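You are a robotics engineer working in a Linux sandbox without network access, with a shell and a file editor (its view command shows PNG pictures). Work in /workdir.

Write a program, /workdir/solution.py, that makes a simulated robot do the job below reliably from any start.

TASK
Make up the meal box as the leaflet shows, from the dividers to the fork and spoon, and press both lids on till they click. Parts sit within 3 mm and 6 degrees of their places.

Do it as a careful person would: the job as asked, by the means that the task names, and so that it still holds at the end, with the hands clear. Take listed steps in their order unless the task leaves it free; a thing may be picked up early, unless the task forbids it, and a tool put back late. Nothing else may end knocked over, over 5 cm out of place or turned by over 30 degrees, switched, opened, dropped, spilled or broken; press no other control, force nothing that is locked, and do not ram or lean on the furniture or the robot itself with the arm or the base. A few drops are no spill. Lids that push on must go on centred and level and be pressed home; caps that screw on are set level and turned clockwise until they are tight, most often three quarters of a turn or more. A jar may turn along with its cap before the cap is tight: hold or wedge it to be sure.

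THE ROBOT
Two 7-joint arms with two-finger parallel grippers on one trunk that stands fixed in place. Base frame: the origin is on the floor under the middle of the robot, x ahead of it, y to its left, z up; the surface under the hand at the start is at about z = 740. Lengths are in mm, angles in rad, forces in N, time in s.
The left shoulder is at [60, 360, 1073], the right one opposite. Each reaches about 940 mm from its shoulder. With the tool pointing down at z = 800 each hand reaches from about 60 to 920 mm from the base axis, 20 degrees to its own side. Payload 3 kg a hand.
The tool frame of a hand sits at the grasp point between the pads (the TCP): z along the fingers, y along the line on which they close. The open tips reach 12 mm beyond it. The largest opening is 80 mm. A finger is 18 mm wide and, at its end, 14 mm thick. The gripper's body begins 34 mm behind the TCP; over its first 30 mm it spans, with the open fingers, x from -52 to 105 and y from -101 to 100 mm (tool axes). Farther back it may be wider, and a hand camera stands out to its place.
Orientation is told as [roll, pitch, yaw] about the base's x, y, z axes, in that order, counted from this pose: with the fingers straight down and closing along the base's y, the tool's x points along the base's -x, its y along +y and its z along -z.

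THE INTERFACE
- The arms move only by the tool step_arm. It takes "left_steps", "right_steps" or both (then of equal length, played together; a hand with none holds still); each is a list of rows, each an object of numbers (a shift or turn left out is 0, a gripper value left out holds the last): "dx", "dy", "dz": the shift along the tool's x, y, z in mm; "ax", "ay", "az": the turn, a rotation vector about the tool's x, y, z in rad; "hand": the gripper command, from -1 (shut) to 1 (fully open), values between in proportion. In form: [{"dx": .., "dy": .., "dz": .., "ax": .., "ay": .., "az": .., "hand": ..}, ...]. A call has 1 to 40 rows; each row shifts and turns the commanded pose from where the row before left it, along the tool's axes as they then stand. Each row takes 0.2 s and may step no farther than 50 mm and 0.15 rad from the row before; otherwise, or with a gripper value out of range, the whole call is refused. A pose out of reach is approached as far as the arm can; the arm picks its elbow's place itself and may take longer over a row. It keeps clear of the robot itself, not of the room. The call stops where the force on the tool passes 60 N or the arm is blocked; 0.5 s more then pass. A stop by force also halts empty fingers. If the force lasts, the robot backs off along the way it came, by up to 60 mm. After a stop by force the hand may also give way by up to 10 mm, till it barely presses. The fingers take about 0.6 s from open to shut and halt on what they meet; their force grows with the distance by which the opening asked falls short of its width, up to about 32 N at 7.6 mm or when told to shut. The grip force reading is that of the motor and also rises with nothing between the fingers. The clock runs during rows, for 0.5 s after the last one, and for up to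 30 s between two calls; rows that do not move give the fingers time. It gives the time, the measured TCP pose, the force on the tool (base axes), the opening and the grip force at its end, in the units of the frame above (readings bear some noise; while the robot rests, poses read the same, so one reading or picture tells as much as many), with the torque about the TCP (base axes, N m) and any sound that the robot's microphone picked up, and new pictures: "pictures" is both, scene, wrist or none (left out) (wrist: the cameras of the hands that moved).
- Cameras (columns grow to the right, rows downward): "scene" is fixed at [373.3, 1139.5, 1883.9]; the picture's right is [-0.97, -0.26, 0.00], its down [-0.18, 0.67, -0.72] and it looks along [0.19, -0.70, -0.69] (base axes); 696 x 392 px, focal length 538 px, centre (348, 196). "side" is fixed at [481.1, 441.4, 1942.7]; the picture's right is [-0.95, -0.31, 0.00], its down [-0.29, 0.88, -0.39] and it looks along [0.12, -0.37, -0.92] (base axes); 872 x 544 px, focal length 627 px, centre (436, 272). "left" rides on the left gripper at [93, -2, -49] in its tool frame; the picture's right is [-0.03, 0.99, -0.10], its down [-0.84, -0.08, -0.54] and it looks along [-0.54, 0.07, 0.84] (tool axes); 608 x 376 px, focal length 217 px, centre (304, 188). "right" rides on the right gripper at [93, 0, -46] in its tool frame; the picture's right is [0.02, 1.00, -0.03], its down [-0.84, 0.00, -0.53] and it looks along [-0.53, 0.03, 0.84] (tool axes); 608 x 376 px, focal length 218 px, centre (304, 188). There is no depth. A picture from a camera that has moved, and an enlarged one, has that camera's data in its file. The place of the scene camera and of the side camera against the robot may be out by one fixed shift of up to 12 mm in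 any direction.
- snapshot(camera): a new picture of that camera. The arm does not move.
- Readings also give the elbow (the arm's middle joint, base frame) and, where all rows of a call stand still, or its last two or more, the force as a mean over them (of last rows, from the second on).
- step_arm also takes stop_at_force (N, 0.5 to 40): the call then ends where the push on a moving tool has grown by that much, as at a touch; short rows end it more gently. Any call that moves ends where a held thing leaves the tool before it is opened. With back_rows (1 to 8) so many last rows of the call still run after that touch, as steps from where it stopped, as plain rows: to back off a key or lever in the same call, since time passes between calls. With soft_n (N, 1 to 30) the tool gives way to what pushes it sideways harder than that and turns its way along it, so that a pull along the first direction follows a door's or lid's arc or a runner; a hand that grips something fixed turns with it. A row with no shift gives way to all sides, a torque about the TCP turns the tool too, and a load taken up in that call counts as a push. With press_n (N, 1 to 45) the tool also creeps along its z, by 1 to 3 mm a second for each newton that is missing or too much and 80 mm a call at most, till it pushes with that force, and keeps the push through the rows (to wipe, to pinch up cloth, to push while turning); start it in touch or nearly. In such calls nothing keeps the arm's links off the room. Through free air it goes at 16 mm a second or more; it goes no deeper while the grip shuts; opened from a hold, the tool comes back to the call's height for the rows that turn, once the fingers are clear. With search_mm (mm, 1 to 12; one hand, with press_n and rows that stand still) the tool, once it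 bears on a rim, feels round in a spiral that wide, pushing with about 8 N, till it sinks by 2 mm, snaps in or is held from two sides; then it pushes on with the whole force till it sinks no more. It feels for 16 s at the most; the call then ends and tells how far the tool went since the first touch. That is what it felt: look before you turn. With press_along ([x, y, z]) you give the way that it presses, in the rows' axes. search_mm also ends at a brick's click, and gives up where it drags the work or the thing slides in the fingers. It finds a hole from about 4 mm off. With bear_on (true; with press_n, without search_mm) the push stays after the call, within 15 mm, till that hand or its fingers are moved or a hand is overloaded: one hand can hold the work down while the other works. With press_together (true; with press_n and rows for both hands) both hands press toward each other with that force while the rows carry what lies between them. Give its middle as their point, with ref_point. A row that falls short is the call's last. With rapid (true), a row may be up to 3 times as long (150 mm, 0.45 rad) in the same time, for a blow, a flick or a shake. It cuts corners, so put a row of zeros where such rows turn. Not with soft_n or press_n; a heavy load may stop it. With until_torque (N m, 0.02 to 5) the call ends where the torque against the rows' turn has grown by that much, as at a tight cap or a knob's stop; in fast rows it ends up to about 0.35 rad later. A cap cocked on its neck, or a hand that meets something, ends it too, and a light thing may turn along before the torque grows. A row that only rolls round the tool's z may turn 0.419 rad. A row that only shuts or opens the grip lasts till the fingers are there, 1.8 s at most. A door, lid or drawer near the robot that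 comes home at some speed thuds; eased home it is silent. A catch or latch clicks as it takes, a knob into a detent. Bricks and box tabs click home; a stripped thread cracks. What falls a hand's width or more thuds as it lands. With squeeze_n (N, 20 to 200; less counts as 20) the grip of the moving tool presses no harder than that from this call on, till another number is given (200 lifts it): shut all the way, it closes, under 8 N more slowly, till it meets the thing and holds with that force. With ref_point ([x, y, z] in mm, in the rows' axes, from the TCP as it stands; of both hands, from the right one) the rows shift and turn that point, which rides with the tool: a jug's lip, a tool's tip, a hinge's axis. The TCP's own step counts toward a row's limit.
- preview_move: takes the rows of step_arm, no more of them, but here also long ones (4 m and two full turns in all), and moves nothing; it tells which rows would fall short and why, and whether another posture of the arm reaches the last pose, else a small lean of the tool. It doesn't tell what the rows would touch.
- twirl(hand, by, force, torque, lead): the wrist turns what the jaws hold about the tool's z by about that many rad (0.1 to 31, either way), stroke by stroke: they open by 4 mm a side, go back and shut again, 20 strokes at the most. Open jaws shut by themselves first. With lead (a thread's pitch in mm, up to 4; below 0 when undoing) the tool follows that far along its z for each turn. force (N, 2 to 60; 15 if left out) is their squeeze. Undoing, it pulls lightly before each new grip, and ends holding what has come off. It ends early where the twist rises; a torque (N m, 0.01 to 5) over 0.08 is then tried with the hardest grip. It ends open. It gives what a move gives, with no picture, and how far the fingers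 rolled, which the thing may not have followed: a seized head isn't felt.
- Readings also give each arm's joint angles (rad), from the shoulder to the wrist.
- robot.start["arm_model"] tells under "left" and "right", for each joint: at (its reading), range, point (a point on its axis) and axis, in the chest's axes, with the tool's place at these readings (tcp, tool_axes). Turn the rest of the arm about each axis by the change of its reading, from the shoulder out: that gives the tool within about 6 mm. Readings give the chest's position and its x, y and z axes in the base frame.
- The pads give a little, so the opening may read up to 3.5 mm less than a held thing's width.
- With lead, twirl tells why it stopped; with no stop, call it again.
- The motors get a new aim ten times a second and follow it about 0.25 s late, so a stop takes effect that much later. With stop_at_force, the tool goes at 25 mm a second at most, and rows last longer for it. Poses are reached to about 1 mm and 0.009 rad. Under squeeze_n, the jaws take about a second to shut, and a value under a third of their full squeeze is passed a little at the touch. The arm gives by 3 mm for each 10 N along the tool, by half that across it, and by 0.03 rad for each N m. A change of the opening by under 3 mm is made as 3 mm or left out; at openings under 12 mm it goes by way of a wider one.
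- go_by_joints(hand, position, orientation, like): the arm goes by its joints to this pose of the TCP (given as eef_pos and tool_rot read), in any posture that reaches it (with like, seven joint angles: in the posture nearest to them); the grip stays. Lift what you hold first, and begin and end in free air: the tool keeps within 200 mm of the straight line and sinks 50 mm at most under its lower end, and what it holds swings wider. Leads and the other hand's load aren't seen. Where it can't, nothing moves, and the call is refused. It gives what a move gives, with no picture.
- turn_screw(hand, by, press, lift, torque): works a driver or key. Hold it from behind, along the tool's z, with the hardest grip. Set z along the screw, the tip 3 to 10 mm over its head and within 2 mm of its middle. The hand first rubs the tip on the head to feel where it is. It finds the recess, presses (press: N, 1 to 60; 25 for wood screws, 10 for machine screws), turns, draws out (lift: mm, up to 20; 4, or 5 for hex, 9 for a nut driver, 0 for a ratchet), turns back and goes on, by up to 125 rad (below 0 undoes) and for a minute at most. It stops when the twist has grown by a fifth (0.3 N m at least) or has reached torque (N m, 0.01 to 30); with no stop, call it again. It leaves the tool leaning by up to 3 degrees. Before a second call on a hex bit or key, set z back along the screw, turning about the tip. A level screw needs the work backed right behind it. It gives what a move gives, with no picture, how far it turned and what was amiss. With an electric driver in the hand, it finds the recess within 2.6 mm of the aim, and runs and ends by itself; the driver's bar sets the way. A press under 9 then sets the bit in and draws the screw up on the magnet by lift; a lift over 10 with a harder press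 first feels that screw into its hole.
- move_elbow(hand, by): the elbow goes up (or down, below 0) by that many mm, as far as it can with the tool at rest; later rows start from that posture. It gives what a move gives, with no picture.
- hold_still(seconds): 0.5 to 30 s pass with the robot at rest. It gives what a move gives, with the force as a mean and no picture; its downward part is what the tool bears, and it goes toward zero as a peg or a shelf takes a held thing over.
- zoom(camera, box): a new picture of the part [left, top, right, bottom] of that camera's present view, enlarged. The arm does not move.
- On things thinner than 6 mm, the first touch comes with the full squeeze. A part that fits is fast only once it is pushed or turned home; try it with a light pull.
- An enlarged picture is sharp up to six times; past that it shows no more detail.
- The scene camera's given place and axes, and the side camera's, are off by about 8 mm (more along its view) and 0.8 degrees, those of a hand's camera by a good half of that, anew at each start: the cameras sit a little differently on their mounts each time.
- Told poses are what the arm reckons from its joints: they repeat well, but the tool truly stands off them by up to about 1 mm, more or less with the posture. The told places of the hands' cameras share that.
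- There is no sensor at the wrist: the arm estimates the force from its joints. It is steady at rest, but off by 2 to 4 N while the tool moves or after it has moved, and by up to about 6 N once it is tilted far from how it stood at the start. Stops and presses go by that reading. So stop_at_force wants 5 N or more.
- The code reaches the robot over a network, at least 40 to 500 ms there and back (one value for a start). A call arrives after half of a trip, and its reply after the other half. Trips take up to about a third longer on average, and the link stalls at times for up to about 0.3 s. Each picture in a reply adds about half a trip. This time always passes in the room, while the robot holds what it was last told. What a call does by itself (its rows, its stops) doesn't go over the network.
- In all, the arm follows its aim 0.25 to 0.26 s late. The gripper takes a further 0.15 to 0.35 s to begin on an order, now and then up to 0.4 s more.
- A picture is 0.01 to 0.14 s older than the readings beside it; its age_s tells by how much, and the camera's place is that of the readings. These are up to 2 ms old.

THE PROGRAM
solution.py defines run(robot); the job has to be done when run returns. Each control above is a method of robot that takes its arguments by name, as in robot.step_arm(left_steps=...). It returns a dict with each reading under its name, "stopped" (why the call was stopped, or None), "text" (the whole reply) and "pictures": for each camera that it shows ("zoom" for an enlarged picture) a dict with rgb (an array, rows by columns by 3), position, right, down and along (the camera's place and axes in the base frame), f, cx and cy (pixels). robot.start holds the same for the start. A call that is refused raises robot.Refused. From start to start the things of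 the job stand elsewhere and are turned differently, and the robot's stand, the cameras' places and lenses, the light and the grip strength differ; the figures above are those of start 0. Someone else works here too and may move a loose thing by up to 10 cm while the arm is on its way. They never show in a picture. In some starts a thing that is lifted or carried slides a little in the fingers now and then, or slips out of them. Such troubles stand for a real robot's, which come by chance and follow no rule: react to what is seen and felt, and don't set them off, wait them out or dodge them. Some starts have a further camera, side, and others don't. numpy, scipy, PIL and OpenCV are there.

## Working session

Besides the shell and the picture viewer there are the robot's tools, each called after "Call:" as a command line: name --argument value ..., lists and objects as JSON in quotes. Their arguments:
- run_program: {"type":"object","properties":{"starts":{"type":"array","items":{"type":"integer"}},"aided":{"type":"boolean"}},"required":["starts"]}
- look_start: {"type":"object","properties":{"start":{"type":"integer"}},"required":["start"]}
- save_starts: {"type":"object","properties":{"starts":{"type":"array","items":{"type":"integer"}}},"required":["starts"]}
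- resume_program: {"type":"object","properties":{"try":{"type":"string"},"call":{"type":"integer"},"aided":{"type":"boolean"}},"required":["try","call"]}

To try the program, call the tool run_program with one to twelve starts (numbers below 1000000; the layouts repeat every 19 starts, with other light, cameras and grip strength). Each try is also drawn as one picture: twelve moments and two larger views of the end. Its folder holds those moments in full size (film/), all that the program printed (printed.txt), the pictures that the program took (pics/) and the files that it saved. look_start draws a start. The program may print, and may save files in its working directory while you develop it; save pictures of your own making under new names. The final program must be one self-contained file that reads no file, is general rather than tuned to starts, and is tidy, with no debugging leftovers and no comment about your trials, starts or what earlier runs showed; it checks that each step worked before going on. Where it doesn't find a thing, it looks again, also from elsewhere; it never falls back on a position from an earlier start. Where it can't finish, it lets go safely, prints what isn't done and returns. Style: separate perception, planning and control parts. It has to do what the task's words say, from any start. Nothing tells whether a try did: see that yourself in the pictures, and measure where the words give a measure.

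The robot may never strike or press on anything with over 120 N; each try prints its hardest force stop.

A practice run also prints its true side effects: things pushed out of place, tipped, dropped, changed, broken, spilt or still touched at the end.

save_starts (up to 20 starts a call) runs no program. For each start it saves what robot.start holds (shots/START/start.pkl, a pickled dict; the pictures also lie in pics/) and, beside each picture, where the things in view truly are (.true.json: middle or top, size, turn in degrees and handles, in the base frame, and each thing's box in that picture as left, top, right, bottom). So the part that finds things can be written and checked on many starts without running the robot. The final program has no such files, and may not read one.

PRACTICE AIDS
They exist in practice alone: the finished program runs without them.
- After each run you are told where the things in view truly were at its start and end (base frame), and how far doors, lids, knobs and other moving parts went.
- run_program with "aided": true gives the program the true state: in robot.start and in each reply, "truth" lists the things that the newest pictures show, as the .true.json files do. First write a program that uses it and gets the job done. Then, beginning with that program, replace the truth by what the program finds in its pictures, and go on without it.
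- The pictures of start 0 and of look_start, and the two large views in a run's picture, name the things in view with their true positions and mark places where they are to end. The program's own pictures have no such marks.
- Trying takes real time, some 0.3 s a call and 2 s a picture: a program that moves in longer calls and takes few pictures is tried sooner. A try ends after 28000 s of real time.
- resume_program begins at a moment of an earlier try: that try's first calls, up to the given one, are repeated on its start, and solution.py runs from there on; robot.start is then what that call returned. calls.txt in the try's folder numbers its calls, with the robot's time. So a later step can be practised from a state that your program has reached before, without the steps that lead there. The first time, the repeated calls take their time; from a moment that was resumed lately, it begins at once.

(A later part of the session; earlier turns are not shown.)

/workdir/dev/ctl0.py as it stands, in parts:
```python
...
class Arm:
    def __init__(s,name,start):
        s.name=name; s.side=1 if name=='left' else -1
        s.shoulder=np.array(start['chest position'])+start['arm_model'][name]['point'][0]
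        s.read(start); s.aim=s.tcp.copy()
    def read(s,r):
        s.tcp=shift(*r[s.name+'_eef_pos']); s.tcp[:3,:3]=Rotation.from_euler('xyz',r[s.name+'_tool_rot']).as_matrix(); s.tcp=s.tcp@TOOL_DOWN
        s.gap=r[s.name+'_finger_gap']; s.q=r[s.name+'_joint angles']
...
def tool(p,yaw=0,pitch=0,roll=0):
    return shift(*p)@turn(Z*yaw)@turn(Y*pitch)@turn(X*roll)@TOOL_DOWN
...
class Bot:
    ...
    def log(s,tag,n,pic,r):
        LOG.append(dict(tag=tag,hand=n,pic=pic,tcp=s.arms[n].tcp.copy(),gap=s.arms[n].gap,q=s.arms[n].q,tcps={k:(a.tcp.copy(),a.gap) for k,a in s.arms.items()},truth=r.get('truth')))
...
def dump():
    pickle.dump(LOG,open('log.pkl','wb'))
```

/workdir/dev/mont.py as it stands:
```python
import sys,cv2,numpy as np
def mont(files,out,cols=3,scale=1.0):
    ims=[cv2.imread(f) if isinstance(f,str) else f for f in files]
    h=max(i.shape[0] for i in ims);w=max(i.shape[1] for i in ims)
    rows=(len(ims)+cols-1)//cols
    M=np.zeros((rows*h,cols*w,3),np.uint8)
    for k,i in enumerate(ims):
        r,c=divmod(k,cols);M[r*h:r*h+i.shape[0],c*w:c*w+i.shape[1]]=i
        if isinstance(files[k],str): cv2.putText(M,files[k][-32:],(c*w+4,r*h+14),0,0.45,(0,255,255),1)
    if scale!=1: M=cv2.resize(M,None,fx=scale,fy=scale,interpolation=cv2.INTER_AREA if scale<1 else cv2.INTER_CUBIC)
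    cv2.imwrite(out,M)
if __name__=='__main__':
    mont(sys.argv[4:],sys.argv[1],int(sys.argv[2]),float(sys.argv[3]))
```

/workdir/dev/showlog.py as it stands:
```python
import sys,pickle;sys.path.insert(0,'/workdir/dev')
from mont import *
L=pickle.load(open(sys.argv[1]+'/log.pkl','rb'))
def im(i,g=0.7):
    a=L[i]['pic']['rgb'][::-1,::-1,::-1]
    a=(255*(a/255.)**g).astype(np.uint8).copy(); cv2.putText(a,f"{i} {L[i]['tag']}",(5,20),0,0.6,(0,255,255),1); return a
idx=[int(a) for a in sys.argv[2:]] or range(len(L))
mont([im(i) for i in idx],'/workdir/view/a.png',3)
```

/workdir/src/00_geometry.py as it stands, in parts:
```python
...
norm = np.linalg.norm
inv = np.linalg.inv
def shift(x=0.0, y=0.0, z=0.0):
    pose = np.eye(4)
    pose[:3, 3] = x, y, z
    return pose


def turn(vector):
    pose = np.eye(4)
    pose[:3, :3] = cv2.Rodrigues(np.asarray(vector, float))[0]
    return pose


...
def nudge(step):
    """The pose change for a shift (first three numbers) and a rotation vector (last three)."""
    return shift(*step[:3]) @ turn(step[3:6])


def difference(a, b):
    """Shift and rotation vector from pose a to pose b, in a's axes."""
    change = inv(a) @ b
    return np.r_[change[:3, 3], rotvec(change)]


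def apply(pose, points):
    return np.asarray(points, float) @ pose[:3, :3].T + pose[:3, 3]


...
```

Call:
run_program --starts '[0,1,2,3]' --aided true

```text
start 0: the program ran to its end; ended at 88 s after 66 calls; force stops 0; side effects: none; picture: runs/005_start0/film.png
truly, at the start (base frame, mm): meal box middle [695.0, -69.0, 755.0], turned -15.0 degrees; long divider middle [903.0, 163.0, 761.0], turned -97.0 degrees; short divider middle [837.0, 213.0, 761.0], turned 77.0 degrees; short divider middle [786.0, 215.0, 761.0], turned 98.0 degrees; rice tub middle [700.0, 270.0, 771.0], turned -153.0 degrees; stew tub middle [655.0, 162.0, 771.0], turned 42.0 degrees; sauce pot middle [774.0, 347.0, 766.0], turned 79.0 degrees; takeaway fork middle [652.0, -331.0, 764.0], turned -87.0 degrees; takeaway spoon middle [526.0, -354.0, 745.0], turned -104.0 degrees; sauce pot lid middle [661.0, 408.0, 752.0], turned -113.0 degrees; meal box lid middle [782.0, -345.0, 778.0], turned 98.0 degrees; meal lid board middle [709.0, -332.0, 749.0], turned -96.0 degrees
truly, at the end (base frame, mm): meal box middle [695.0, -69.0, 755.0], turned -15.0 degrees; long divider middle [903.0, 163.0, 761.0], turned -97.0 degrees; short divider middle [837.0, 213.0, 761.0], turned 77.0 degrees; short divider middle [786.0, 215.0, 761.0], turned 98.0 degrees; rice tub middle [700.0, 270.0, 771.0], turned -153.0 degrees; stew tub middle [655.0, 162.0, 771.0], turned 42.0 degrees; sauce pot middle [774.0, 347.0, 766.0], turned 79.0 degrees; takeaway fork middle [652.0, -331.0, 764.0], turned -87.0 degrees; takeaway spoon middle [526.0, -354.0, 745.0], turned -104.0 degrees; sauce pot lid middle [661.0, 408.0, 752.0], turned -113.0 degrees; meal box lid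 middle [782.0, -345.0, 778.0], turned 98.0 degrees; meal lid board middle [709.0, -332.0, 749.0], turned -96.0 degrees

start 1: the program ran to its end; ended at 95 s after 66 calls; force stops 0; side effects: none; picture: runs/005_start1/film.png
truly, at the start (base frame, mm): meal box middle [801.0, 61.0, 759.0], turned -118.0 degrees; long divider middle [868.0, 415.0, 766.0], turned 94.0 degrees; short divider middle [811.0, 358.0, 766.0], turned 94.0 degrees; short divider middle [745.0, 361.0, 766.0], turned 91.0 degrees; rice tub middle [682.0, 361.0, 775.0], turned 19.0 degrees; stew tub middle [636.0, 240.0, 771.0], turned -58.0 degrees; sauce pot middle [781.0, 462.0, 770.0], turned -149.0 degrees; takeaway fork middle [705.0, -254.0, 768.0], turned -78.0 degrees; takeaway spoon middle [639.0, -255.0, 768.0], turned 92.0 degrees; sauce pot lid middle [645.0, 480.0, 759.0], turned 133.0 degrees; meal box lid middle [873.0, -288.0, 782.0], turned -11.0 degrees; meal lid board middle [770.0, -249.0, 753.0], turned -80.0 degrees; divider board middle [724.0, 397.0, 753.0], turned -86.0 degrees
truly, at the end (base frame, mm): meal box middle [801.0, 61.0, 759.0], turned -118.0 degrees; long divider middle [868.0, 415.0, 766.0], turned 94.0 degrees; short divider middle [811.0, 358.0, 766.0], turned 94.0 degrees; short divider middle [745.0, 361.0, 766.0], turned 91.0 degrees; rice tub middle [682.0, 361.0, 775.0], turned 19.0 degrees; stew tub middle [636.0, 240.0, 771.0], turned -58.0 degrees; sauce pot middle [781.0, 462.0, 770.0], turned -149.0 degrees; takeaway fork middle [705.0, -254.0, 768.0], turned -78.0 degrees; takeaway spoon middle [639.0, -255.0, 768.0], turned 92.0 degrees; sauce pot lid middle [645.0, 480.0, 759.0], turned 133.0 degrees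; meal box lid middle [873.0, -288.0, 782.0], turned -11.0 degrees; divider board middle [724.0, 397.0, 753.0], turned -86.0 degrees

start 2: the program ran to its end; ended at 106 s after 66 calls; force stops 0; side effects: none; picture: runs/005_start2/film.png
truly, at the start (base frame, mm): meal box middle [812.0, 186.0, 763.0], turned 63.0 degrees; long divider middle [709.0, 565.0, 770.0], turned -57.0 degrees; short divider middle [755.0, 415.0, 770.0], turned 100.0 degrees; short divider middle [704.0, 407.0, 770.0], turned 100.0 degrees; rice tub middle [564.0, 361.0, 780.0], turned -63.0 degrees; stew tub middle [525.0, 473.0, 780.0], turned -145.0 degrees; sauce pot middle [652.0, 461.0, 774.0], turned -159.0 degrees; takeaway fork middle [702.0, -159.0, 768.0], turned 116.0 degrees; takeaway spoon middle [616.0, -262.0, 757.0], turned 143.0 degrees; sauce pot lid middle [595.0, 621.0, 754.0], turned -11.0 degrees; meal box lid middle [900.0, -120.0, 787.0], turned 3.0 degrees; divider board middle [660.0, 446.0, 756.0], turned -80.0 degrees; meal lid board middle [762.0, -151.0, 756.0], turned -77.0 degrees
truly, at the end (base frame, mm): meal box middle [812.0, 186.0, 763.0], turned 63.0 degrees; long divider middle [709.0, 565.0, 770.0], turned -57.0 degrees; short divider middle [755.0, 415.0, 770.0], turned 100.0 degrees; short divider middle [704.0, 407.0, 770.0], turned 100.0 degrees; rice tub middle [564.0, 361.0, 780.0], turned -63.0 degrees; stew tub middle [525.0, 473.0, 780.0], turned -145.0 degrees; sauce pot middle [652.0, 461.0, 774.0], turned -159.0 degrees; takeaway fork middle [702.0, -159.0, 768.0], turned 116.0 degrees; takeaway spoon middle [616.0, -262.0, 757.0], turned 143.0 degrees; sauce pot lid middle [595.0, 621.0, 754.0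], turned -11.0 degrees; meal box lid middle [900.0, -120.0, 787.0], turned 3.0 degrees; divider board middle [660.0, 446.0, 756.0], turned -80.0 degrees

start 3: the program ran to its end; ended at 91 s after 66 calls; force stops 0; side effects: none; picture: runs/005_start3/film.png
truly, at the start (base frame, mm): meal box middle [782.0, 246.0, 757.0], turned 80.0 degrees; long divider middle [609.0, 473.0, 764.0], turned -97.0 degrees; short divider middle [691.0, 486.0, 764.0], turned 88.0 degrees; short divider middle [659.0, 481.0, 764.0], turned 97.0 degrees; rice tub middle [706.0, 618.0, 773.0], turned -28.0 degrees; stew tub middle [507.0, 405.0, 773.0], turned -156.0 degrees; sauce pot middle [603.0, 610.0, 768.0], turned -165.0 degrees; takeaway fork middle [723.0, -111.0, 767.0], turned -104.0 degrees; takeaway spoon middle [659.0, -13.0, 760.0], turned -96.0 degrees; sauce pot lid middle [481.0, 605.0, 758.0], turned -83.0 degrees; meal box lid middle [861.0, -148.0, 781.0], turned -15.0 degrees; meal lid board middle [790.0, -103.0, 752.0], turned -94.0 degrees; divider board middle [618.0, 521.0, 751.0], turned -83.0 degrees
truly, at the end (base frame, mm): meal box middle [782.0, 246.0, 757.0], turned 80.0 degrees; long divider middle [609.0, 473.0, 764.0], turned -97.0 degrees; short divider middle [691.0, 486.0, 764.0], turned 88.0 degrees; short divider middle [659.0, 481.0, 764.0], turned 97.0 degrees; rice tub middle [706.0, 618.0, 773.0], turned -28.0 degrees; stew tub middle [507.0, 405.0, 773.0], turned -156.0 degrees; sauce pot middle [603.0, 610.0, 768.0], turned -165.0 degrees; takeaway fork middle [723.0, -111.0, 767.0], turned -104.0 degrees; takeaway spoon middle [659.0, -13.0, 760.0], turned -96.0 degrees; sauce pot lid middle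 [481.0, 605.0, 758.0], turned -83.0 degrees; meal box lid middle [861.0, -148.0, 781.0], turned -15.0 degrees; divider board middle [618.0, 521.0, 751.0], turned -83.0 degrees
```

```bash
cd /workdir; ls runs; df -h . | tail -1; du -sh runs/005*; python3 dev/showlog.py runs/005_start0 0 1 2 3 4 5 8 10 12
```

```text
002_start0
003_start0
004_start0
005_start0
005_start1
005_start2
005_start3
/dev/vda        252G  1.7G   80G   3% /
42M	runs/005_start0
44M	runs/005_start1
42M	runs/005_start2
44M	runs/005_start3
```

View /workdir/view/a.png

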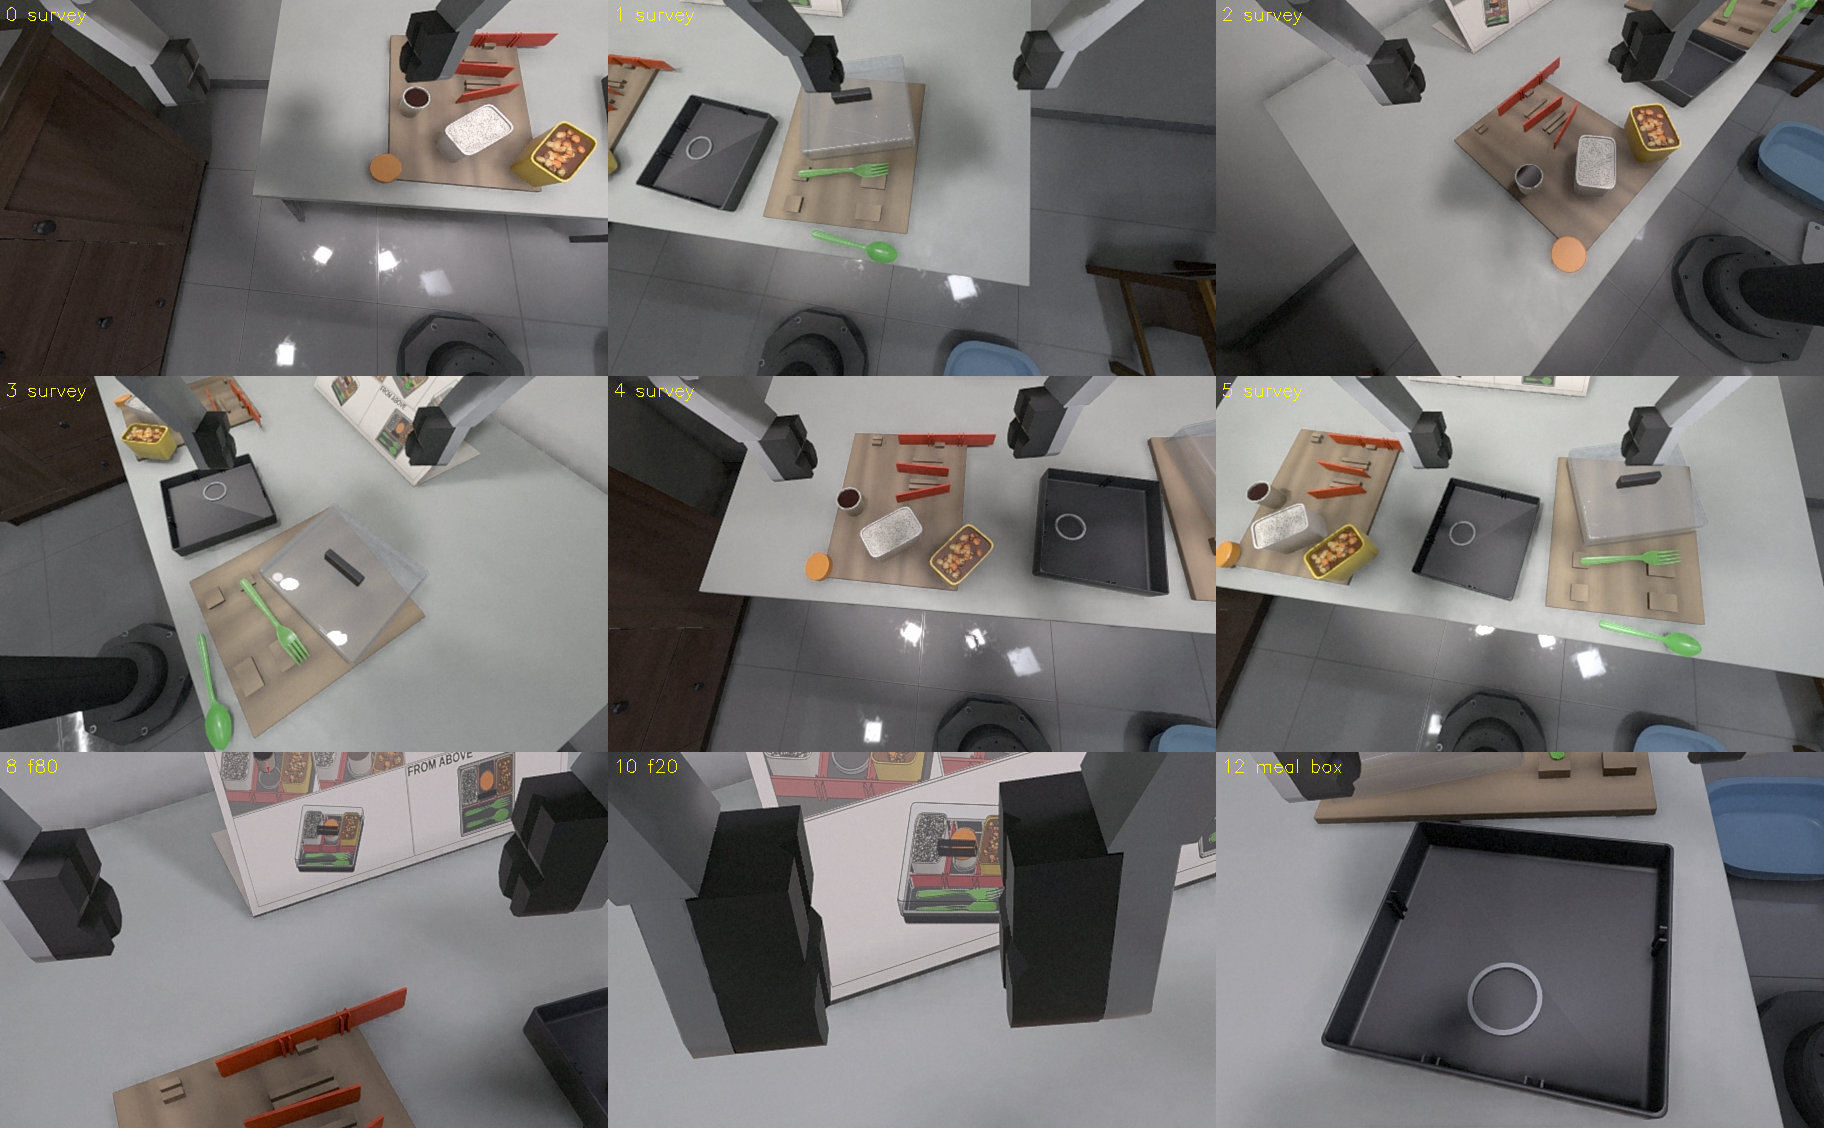

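```bash
cd /workdir; cat > dev/ba.py <<'E'
"""offline joint fit of shapes, mounts and poses"""
import sys,pickle,glob,json
sys.path.insert(0,'/workdir/dev')
exec(open('/workdir/src/00_geometry.py').read())
from mont import mont
def campose(c):
    T=shift(*c['position']); U,_,V=np.linalg.svd(np.stack([c['right'],c['down'],c['along']],1)); T[:3,:3]=U@V; return T
def rrect(a,b,r,z,n=5):
    t=np.linspace(0,np.pi/2,n); out=[]
    for k,(sx,sy) in enumerate(((1,1),(-1,1),(-1,-1),(1,-1))):
        out.append(np.c_[sx*(a-r)+r*np.cos(t+k*np.pi/2),sy*(b-r)+r*np.sin(t+k*np.pi/2),np.full(n,z)])
    return np.vstack(out)
def circ(r,z,y=0,n=32):
    t=np.arange(n)*2*np.pi/n; return np.c_[r*np.cos(t),y+r*np.sin(t),np.full(n,z)]
class V:
    def __init__(s,l,mount):
        c=l['pic']; s.rgb=c['rgb']; s.f=c['f'];s.cx=c['cx']-.5;s.cy=c['cy']-.5;s.hand=l['hand'];s.tag=l['tag'];s.gap=l['gap']
        s.tool=campose(c)@inv(mount[s.hand]); s.l=l
    def proj(s,C,k=1.0):
        return np.c_[s.cx+k*s.f*C[:,0]/C[:,2],s.cy+k*s.f*C[:,1]/C[:,2]]
def load(d):
    L=pickle.load(open(d+'/log.pkl','rb')); mount={}
    for h in('left','right'):
        Ms=[inv(l['tcp'])@campose(l['pic']) for l in L if l['hand']==h]
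        mount[h]=Ms[0]@nudge(np.median([difference(Ms[0],M) for M in Ms],0))
    th={}
    for l in L:
        for t in l['truth']: 
            k=t['name']
            if k=='short divider' and k in th and norm(np.subtract(th[k]['centre'],t['centre']))>10: k+='2'
            th[k]=t
    return [V(l,mount) for l in L],mount,th
def tpose(t):
    return shift(*t['centre'])@turn(Z*np.radians(t['yaw']))@shift(z=-t['size'][2]/2)
TONE={'dark':(-.33,-.34,-.33),'light':(.33,.34,.33),'red':(1,-1,0),'orange':(1,0,-1),'yellow':(0,1,-1),'green':(-.7,1,-.3)}
def contour(v,C,sizes,spacing=5):
    uv=v.proj(C); I=[];J=[];T=[];N=[];o=0
    if C[:,2].min()<10: return None
    m=np.zeros(v.rgb.shape[:2],np.uint8)
    for n in sizes:
        h=cv2.convexHull(uv[o:o+n].astype(np.float32),returnPoints=False)[:,0]+o;o+=n
        cv2.fillConvexPoly(m,np.round(uv[h]*16).astype(np.int32),1,shift=4)
        h2=np.roll(h,-1); e=uv[h2]-uv[h]; l=norm(e,axis=1)+1e-9; cum=np.r_[0,np.cumsum(l)]
        s=np.arange(spacing/2,cum[-1],spacing); k=np.searchsorted(cum,s)-1
        I.append(h[k]);J.append(h2[k]);t=(s-cum[k])/l[k]
        za,zb=C[h[k],2],C[h2[k],2];T.append(t*za/(t*za+(1-t)*zb));N.append(np.c_[e[k,1],-e[k,0]]/l[k,None])
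    I,J,T,N=map(np.concatenate,(I,J,T,N)); p=v.proj(C[I]*(1-T[:,None])+C[J]*T[:,None])
    H,W=m.shape; ok=(p[:,0]>5)&(p[:,0]<W-6)&(p[:,1]>5)&(p[:,1]<H-6)
    q=np.round(p+2*N).astype(int); ok[ok]=m[q[ok,1],q[ok,0]]==0
    return I[ok],J[ok],T[ok],N[ok],p[ok]
def edges(v,p,N,tone,L):
    t=np.arange(-L-3,L+4,1.0); Tn=np.c_[-N[:,1],N[:,0]]; im=v.rgb.astype(np.float32)
    prof=0
    for o in(-1.5,0,1.5):
        q=(p[:,None]+t[None,:,None]*N[:,None]+o*Tn[:,None]).astype(np.float32)
        prof=prof+cv2.remap(im,q[...,0],q[...,1],cv2.INTER_LINEAR,borderMode=cv2.BORDER_REPLICATE)/3
    S=np.log(prof+10)@np.array(TONE[tone])
    r=(S[:,1:-5]+S[:,2:-4]-S[:,4:-2]-S[:,5:-1])/2
    k=np.argmax(r*np.exp(-.5*(t[3:-3]/L)**2),1); n=np.arange(len(p))
    w=prof[n[:,None],k[:,None]+np.arange(7)]
    d=w[:,1]-w[:,5]; g=np.maximum(-(np.diff(w,axis=1)*d[:,None]).sum(2),0)**2+1e-9
    off=t[3:-3][k]+(g*(np.arange(6)-2.5)).sum(1)/g.sum(1)
    return off,r[n,k]
class Problem:
    def __init__(s): s.x={};s.prior={};s.terms=[]
    def var(s,k,x0,sig):
        if k not in s.x: s.x[k]=np.array(x0,float).ravel().copy(); s.prior[k]=(s.x[k].copy(),np.broadcast_to(sig,s.x[k].shape).astype(float))
        return k
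    def add(s,v,keys,fn,tone,name=''):  # fn(*values)->(list of pieces in camera frame, focal factor)
        s.terms.append((v,keys,fn,tone,name))
    def solve(s,Ls,mm=None,verbose=False):
        ks=list(s.x); off=np.r_[0,np.cumsum([len(s.x[k]) for k in ks])]; ix={k:np.arange(off[i],off[i+1]) for i,k in enumerate(ks)}
        for L0 in Ls:
            H=np.zeros((off[-1],off[-1]));g=np.zeros(off[-1]);s.stat=[]
            for k in ks:
                x0,sg=s.prior[k]; H[ix[k],ix[k]]+=1/sg**2; g[ix[k]]+=(x0-s.x[k])/sg**2
            for v,keys,fn,tone,name in s.terms:
                vals=[s.x[k] for k in keys]; P=fn(*vals); C=np.vstack(P)
                c=contour(v,C,[len(a) for a in P])
                if c is None or len(c[0])<3: continue
                I,J,T,N,p=c; ppm=v.f/np.median(C[:,2]); L=int(max(2,min(90,L0*ppm)))
                d,r=edges(v,p,N,tone,L)
                w=np.clip((r-0.08)/0.2,0,1)/(1+(d/(0.25*L+.2))**2)**2/(0.5+0.2*L)**2/4
                Jm=[]
                for a,k in enumerate(keys):
                    for j in range(len(vals[a])):
                        vv=list(vals);vv[a]=vals[a].copy();vv[a][j]+=1e-4; C2=np.vstack(fn(*vv))
                        Jm.append(((v.proj(C2[I]*(1-T[:,None])+C2[J]*T[:,None])-p)*N).sum(1)/1e-4)
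                Jm=np.array(Jm).T; idx=np.concatenate([ix[k] for k in keys])
                H[np.ix_(idx,idx)]+=Jm.T@(w[:,None]*Jm); g[idx]+=Jm.T@(w*d)
                s.stat.append((v,name,p,N,d,r))
            dx=np.linalg.solve(H,g)
            for k in ks: s.x[k]+=dx[ix[k]]
        Cv=np.sqrt(np.diag(inv(H))); s.sd={k:Cv[ix[k]] for k in ks}
    def draw(s,v,k=1):
        im=(255*(v.rgb[...,::-1]/255.)**.7).astype(np.uint8); im=cv2.resize(im,None,fx=k,fy=k,interpolation=cv2.INTER_CUBIC)
        for vv,name,p,N,d,r in s.stat:
            if vv is v:
                for a,dd,rr in zip(p,d,r): cv2.circle(im,tuple(np.round(((a+.5)*k-.5)*16).astype(int)),12,(0,255,0) if abs(dd)<1 and rr>.1 else (255,0,255),-1,cv2.LINE_AA,4)
        return im[::-1,::-1].copy()
def box_shape(q):
    b,r,h,rt,rb,tap,ry,ro,ri,rz=q; a=98
    P=[rrect(a-rt*(1-np.cos(t)),b-rt*(1-np.cos(t)),r-rt*(1-np.cos(t)),h-rt+rt*np.sin(t)) for t in(0,.52,1.05,1.57)]
    P+=[rrect(a-tap-rb*(1-np.cos(t)),b-tap-rb*(1-np.cos(t)),max(.3,r-rb*(1-np.cos(t))),rb-rb*np.sin(t)) for t in(0,.52,1.05,1.57)]
    return [np.vstack(P)],[circ(ro,rz,ry)],[circ(ri,rz,ry)]
def pad_shape(q,gap,sgn):
    w,top,tip,r,th,g0=q; t=np.linspace(0,np.pi/2,4)
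    xz=np.vstack([[[w,top],[-w,top]],np.c_[w-r+r*np.cos(t),tip-r+r*np.sin(t)],np.c_[-(w-r+r*np.cos(t)),tip-r+r*np.sin(t)]])
    return [np.vstack([np.c_[xz[:,0],np.full(len(xz),sgn*(gap/2+y)),xz[:,1]] for y in(g0,th)])]
def lens(P,k):
    out=[]
    for C in P:
        r2=(C[:,0]**2+C[:,1]**2)/C[:,2]**2; m=1+k[0]+k[1]*r2
        out.append(np.c_[C[:,0]*m,C[:,1]*m,C[:,2]])
    return out
E
cat > dev/ba1.py <<'E'
from ba import *
np.set_printoptions(precision=3,suppress=True,linewidth=170)
pr=Problem(); D={}
pr.var('box',[90,6,30,1,3,0,36,21,18,7],[1,2,1,.5,2,1,2,2,2,2]); pr.var('pad',[8.75,-5.5,12,5,8.3,0],[1,2,2,2,1,.3])
for d in sys.argv[1:]:
    vs,mount,th=D[d]=load(d); T0=tpose(th['meal box'])
    pr.var((d,'box'),np.zeros(6),[3,3,3,.001,.001,.02]); pr.var((d,'s'),th['meal box']['size'][0]/196,.02)
    for h in mount: pr.var((d,h),np.zeros(6),[3,3,4,.006,.006,.006]); pr.var((d,h,'k'),[0,0],[.01,.01])
    for i,v in enumerate(vs):
        M=mount[v.hand]
        if v.tag in('survey','meal box'):
            pr.var((d,i),np.zeros(6),[.3]*3+[.001]*3)
            for g,tone in enumerate(('dark','light','dark')):
                pr.add(v,['box',(d,'box'),(d,'s'),(d,v.hand),(d,i),(d,v.hand,'k')],lambda q,b,s,m,e,k,v=v,M=M,g=g,T0=T0:lens([apply(inv(v.tool@nudge(e)@M@nudge(m))@T0@nudge(b),P*s) for P in box_shape(q)[g]],k),tone,g)
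        if v.tag in('f80','f20'):
            for sg in(1,-1): pr.add(v,['pad',(d,v.hand),(d,v.hand,'k')],lambda q,m,k,v=v,M=M,sg=sg:lens([apply(inv(M@nudge(m)),P) for P in pad_shape(q,v.gap,sg)],k),'dark','pad')
allt=pr.terms; pri=dict(pr.prior)
for k in pr.prior:
    if k in('box','pad') or k[-1]=='k': pr.prior[k]=(pri[k][0],pri[k][1]*.01)
pr.terms=[t for t in allt if t[4]==0]; pr.solve([10,7,4,2])
pr.terms=allt; pr.solve([2,1.5]); pr.prior=pri; pr.solve([1.5,1,1,.6,.6,.4,.4])
for k in pr.x:
    if isinstance(k,str) or isinstance(k[1],str): print(k,pr.x[k]*([1,1,1,1e3,1e3,1e3] if len(pr.x[k])==6 and k!='pad' else 1),pr.sd[k])
E=np.array([pr.x[k] for k in pr.x if not isinstance(k,str) and isinstance(k[1],int)]);print('view err',E.std(0)*[1,1,1,1e3,1e3,1e3])
vs=D[sys.argv[1]][0]; mont([pr.draw(vs[i]) for i in(4,8,10,12,13,16)],'/workdir/view/a.png',3)
pickle.dump(pr.x,open('/workdir/dev/ba1.pkl','wb'))
E
cd dev; time python3 ba1.py ../runs/005_start{0,1,2,3}
```

```text
box [89.977  4.322 29.93   0.205  2.446 -0.27  35.371 21.586 19.476  6.324] [0.052 0.383 0.606 0.408 0.932 0.132 0.162 0.172 0.154 0.613]
pad [ 8.709 -5.351 12.099  4.148  8.237  0.03 ] [0.099 0.507 0.513 0.311 0.031 0.021]
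('../runs/005_start0', 'box') [-0.462  0.499  1.015 -0.133 -0.045  2.884] [0.218 0.235 0.879 0.001 0.001 0.001]
('../runs/005_start0', 's') [0.988] [0.002]
('../runs/005_start0', 'left') [ -2.011  -0.347   6.607  -6.43   -1.144 -15.95 ] [0.18  0.409 0.701 0.002 0.001 0.001]
('../runs/005_start0', 'left', 'k') [ 0.011 -0.001] [0.003 0.002]
('../runs/005_start0', 'right') [ 3.313 -0.349 -0.573 -2.235  0.708 -5.956] [0.148 0.36  0.531 0.001 0.001 0.001]
('../runs/005_start0', 'right', 'k') [-0.006 -0.   ] [0.003 0.002]
('../runs/005_start1', 'box') [ 1.771  0.173 -0.    -0.328 -0.467  1.848] [0.216 0.226 0.812 0.001 0.001 0.001]
('../runs/005_start1', 's') [0.97] [0.002]
('../runs/005_start1', 'left') [ 1.315  2.117  1.368 -7.323  0.246  1.214] [0.125 0.359 0.504 0.001 0.001 0.001]
('../runs/005_start1', 'left', 'k') [0.003 0.001] [0.002 0.002]
('../runs/005_start1', 'right') [-2.523 -0.433 -1.986  3.094  1.768  4.065] [0.177 0.372 0.56  0.001 0.001 0.001]
('../runs/005_start1', 'right', 'k') [-0.017 -0.001] [0.003 0.003]
('../runs/005_start2', 'box') [ 0.281 -0.092  0.043 -0.476  0.267 -2.04 ] [0.239 0.23  0.782 0.001 0.001 0.001]
('../runs/005_start2', 's') [1.029] [0.002]
('../runs/005_start2', 'left') [-0.578  3.661 -1.128 -5.994  8.034  2.137] [0.176 0.399 0.587 0.001 0.001 0.001]
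('../runs/005_start2', 'left', 'k') [ 0.004 -0.003] [0.003 0.002]
('../runs/005_start2', 'right') [-2.477  2.504  0.673 -3.624 -3.898  2.513] [0.144 0.329 0.525 0.001 0.001 0.001]
('../runs/005_start2', 'right', 'k') [ 0.002 -0.001] [0.002 0.002]
('../runs/005_start3', 'box') [-0.364  0.889  0.922  0.048 -0.088 -5.401] [0.216 0.219 0.701 0.001 0.001 0.001]
('../runs/005_start3', 's') [0.986] [0.002]
('../runs/005_start3', 'left') [-1.509  3.066  2.558  1.043 -2.168 -3.466] [0.126 0.337 0.507 0.001 0.001 0.001]
('../runs/005_start3', 'left', 'k') [-0.005  0.001] [0.002 0.003]
('../runs/005_start3', 'right') [ 1.879  0.216  2.912 -4.503  6.231  8.058] [0.121 0.358 0.475 0.001 0.001 0.001]
('../runs/005_start3', 'right', 'k') [ 0.003 -0.001] [0.002 0.002]
view err [0.159 0.135 0.063 0.341 0.363 0.154]
real	0m33.075s
user	0m33.404s
sys	0m0.111s
```

View /workdir/view/a.png

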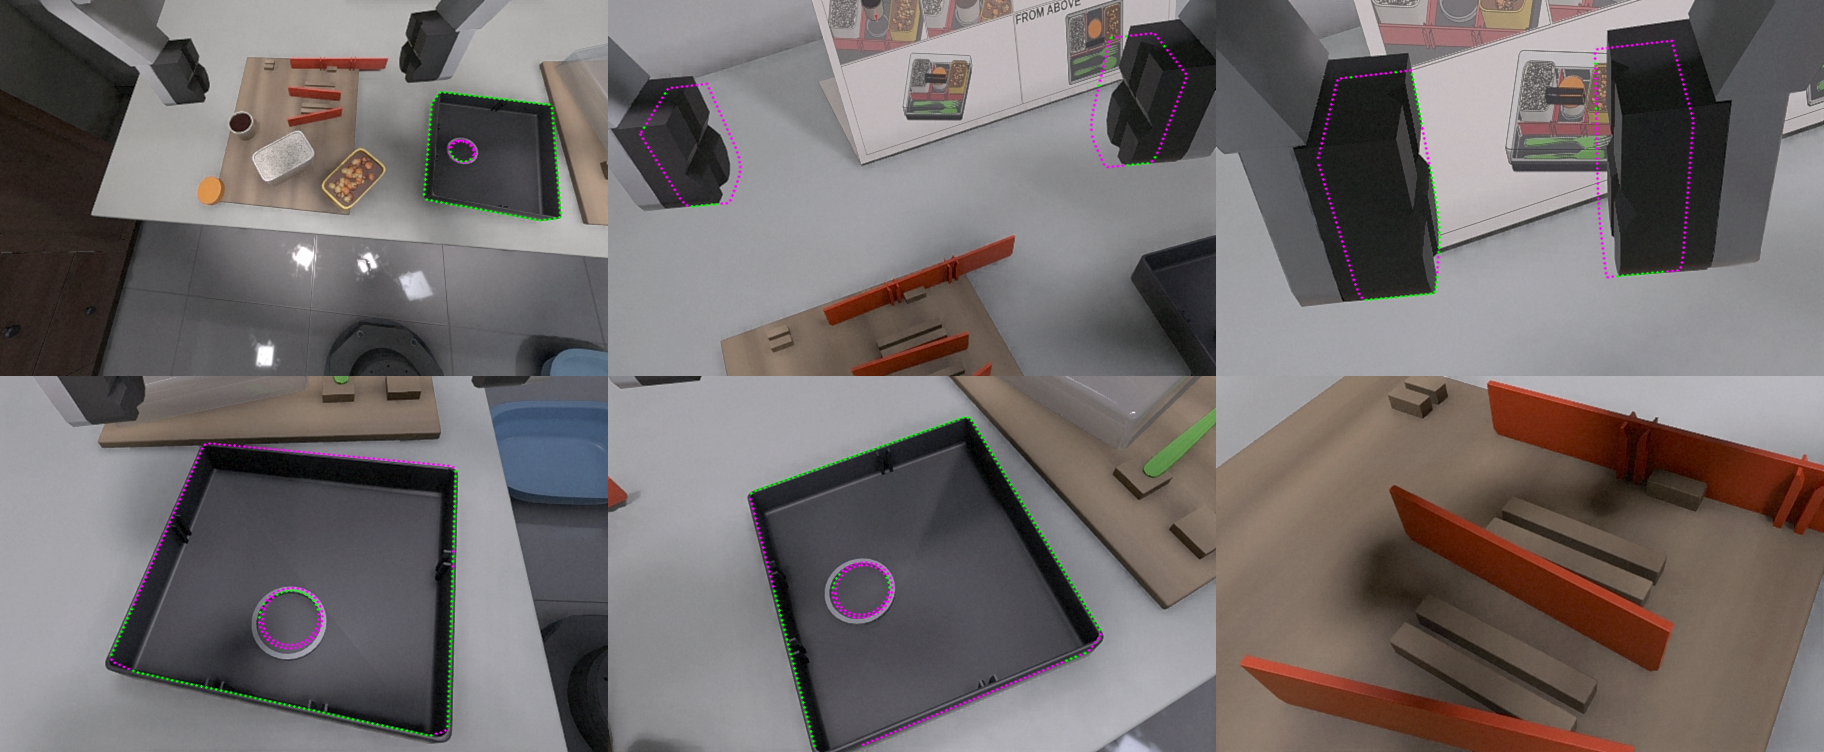

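```bash
cd /workdir/dev; sed -i "s/S=np.log(prof+10)@np.array(TONE\[tone\])/S=np.log(prof+10)@np.array(TONE[tone]) if tone!='dark' else 2*np.log(prof+100)@np.array(TONE[tone])/" ba.py
sed -i "s/\[90,6,30,1,3,0,36,21,18,7\]/[90,4.5,30,1,2,0,36,24.5,21.5,7]/; s/^pr.terms=\[t for t in allt if t\[4\]==0\]; pr.solve(\[10,7,4,2\])/pr.terms=[t for t in allt if t[4]=='pad']; pr.solve([8,8,5,5,3,2]); pr.terms=[t for t in allt if t[4] in(0,'pad')]; pr.solve([6,4,2])/" ba1.py; time python3 ba1.py ../runs/005_start{0,1,2,3}
```

```text
box [89.963  5.715 29.502  0.907  2.801  0.546 35.988 24.688 21.281  9.111] [0.043 0.247 0.578 0.358 0.891 0.098 0.054 0.043 0.046 0.568]
pad [ 9.266 -4.934 12.447  5.785  8.195 -0.031] [0.096 0.48  0.488 0.315 0.027 0.017]
('../runs/005_start0', 'box') [-0.086  0.394  0.555  0.41   0.134  0.804] [0.204 0.196 0.83  0.001 0.001 0.001]
('../runs/005_start0', 's') [0.995] [0.002]
('../runs/005_start0', 'left') [ -0.923   3.386  14.838   0.268  -5.58  -14.548] [0.122 0.318 0.461 0.001 0.001 0.001]
('../runs/005_start0', 'left', 'k') [-0.004 -0.002] [0.002 0.001]
('../runs/005_start0', 'right') [ 3.454  0.107  0.5   -0.761 -0.534 -4.895] [0.137 0.33  0.486 0.001 0.001 0.001]
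('../runs/005_start0', 'right', 'k') [-0.008 -0.001] [0.002 0.002]
('../runs/005_start1', 'box') [ 1.204 -0.49   1.067 -0.024 -0.31   0.63 ] [0.206 0.204 0.75  0.001 0.001 0.001]
('../runs/005_start1', 's') [0.98] [0.002]
('../runs/005_start1', 'left') [ 1.383  2.499  2.949 -7.786  1.688  2.418] [0.117 0.336 0.463 0.001 0.001 0.001]
('../runs/005_start1', 'left', 'k') [-0.003  0.   ] [0.002 0.002]
('../runs/005_start1', 'right') [-0.528 -2.355 -8.26  -2.149 -1.306  5.106] [0.145 0.363 0.479 0.001 0.001 0.001]
('../runs/005_start1', 'right', 'k') [-0.007 -0.002] [0.002 0.002]
('../runs/005_start2', 'box') [ 0.449  0.056  0.221 -0.405  0.245 -2.576] [0.216 0.216 0.749 0.001 0.001 0.001]
('../runs/005_start2', 's') [1.036] [0.002]
('../runs/005_start2', 'left') [ 2.481  6.501  2.734 -0.578  0.201  2.417] [0.11  0.324 0.471 0.001 0.001 0.001]
('../runs/005_start2', 'left', 'k') [-0.004  0.   ] [0.002 0.002]
('../runs/005_start2', 'right') [-2.552  3.019  1.805 -2.437 -3.298  2.697] [0.133 0.308 0.486 0.001 0.001 0.001]
('../runs/005_start2', 'right', 'k') [-0.002 -0.001] [0.002 0.002]
('../runs/005_start3', 'box') [-0.048  0.813  0.646 -0.117  0.097 -6.743] [0.211 0.214 0.691 0.001 0.001 0.001]
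('../runs/005_start3', 's') [0.994] [0.002]
('../runs/005_start3', 'left') [-1.348  3.497  3.349  0.312 -3.399 -2.214] [0.119 0.318 0.473 0.001 0.001 0.001]
('../runs/005_start3', 'left', 'k') [-0.002  0.   ] [0.002 0.002]
('../runs/005_start3', 'right') [ 2.01   0.642  4.02  -2.691  5.812  8.951] [0.119 0.34  0.447 0.001 0.001 0.001]
('../runs/005_start3', 'right', 'k') [-0.002 -0.001] [0.002 0.002]
view err [0.136 0.138 0.107 0.305 0.371 0.15 ]
real	0m33.684s
user	0m34.070s
sys	0m0.105s
```

View /workdir/view/a.png

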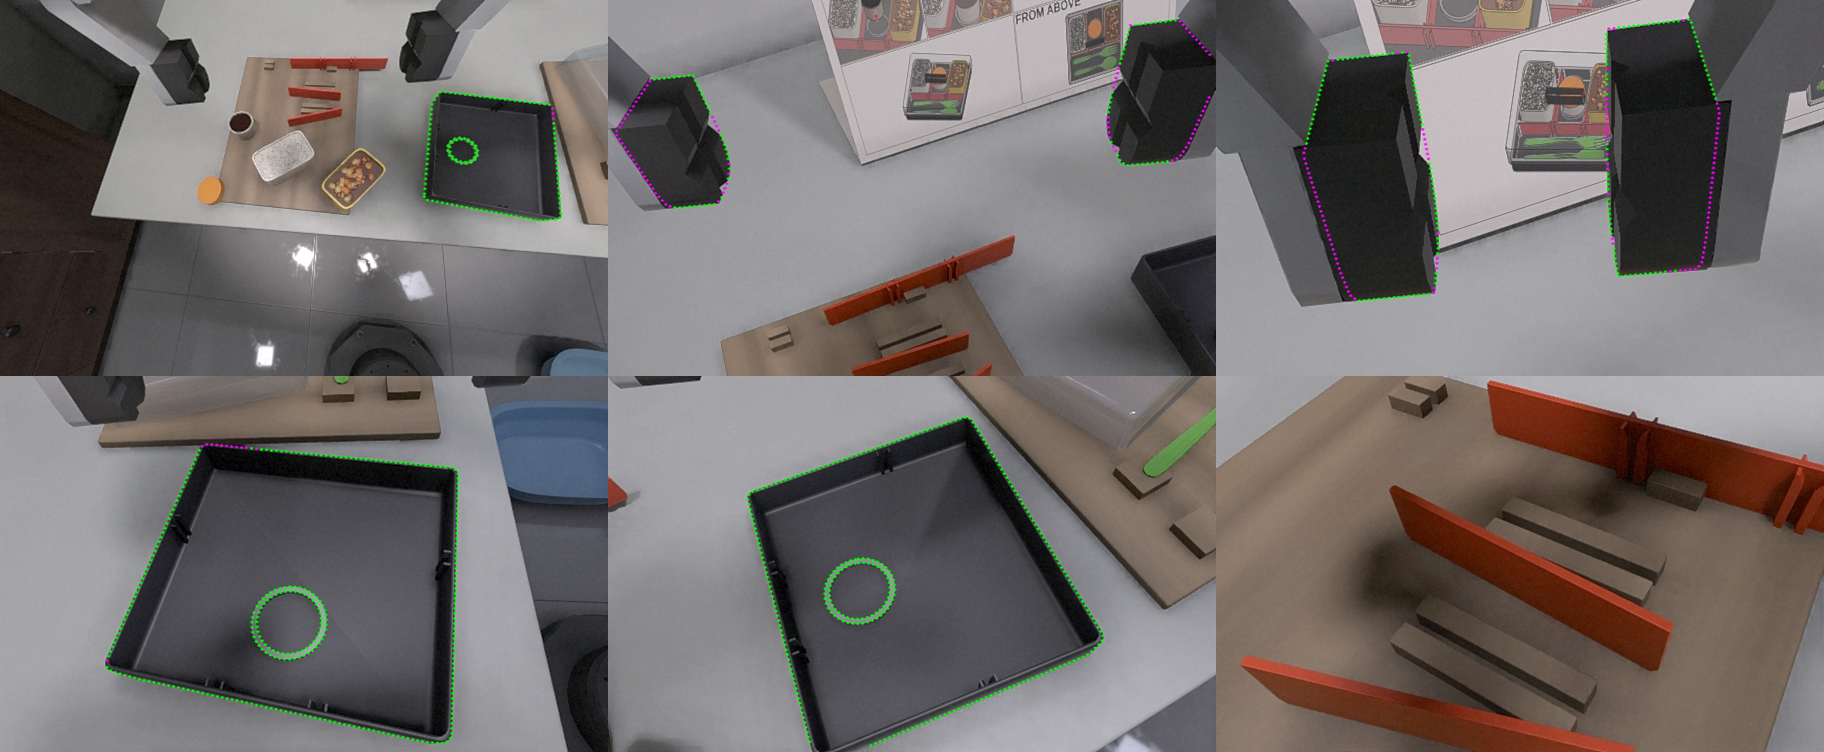

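```bash
cd /workdir; sed -i 's/for (x,y,z,yaw,pitch) in(.*/for (x,y,z,yaw,pitch) in((620,490,1050,0,0.1),(740,400,1040,-0.9,0.15),(640,170,1050,0,0.1),(740,200,1030,0.7,0.1)):/' solution.py; cp solution.py dev/collect.py
```

```text
(no output)
```

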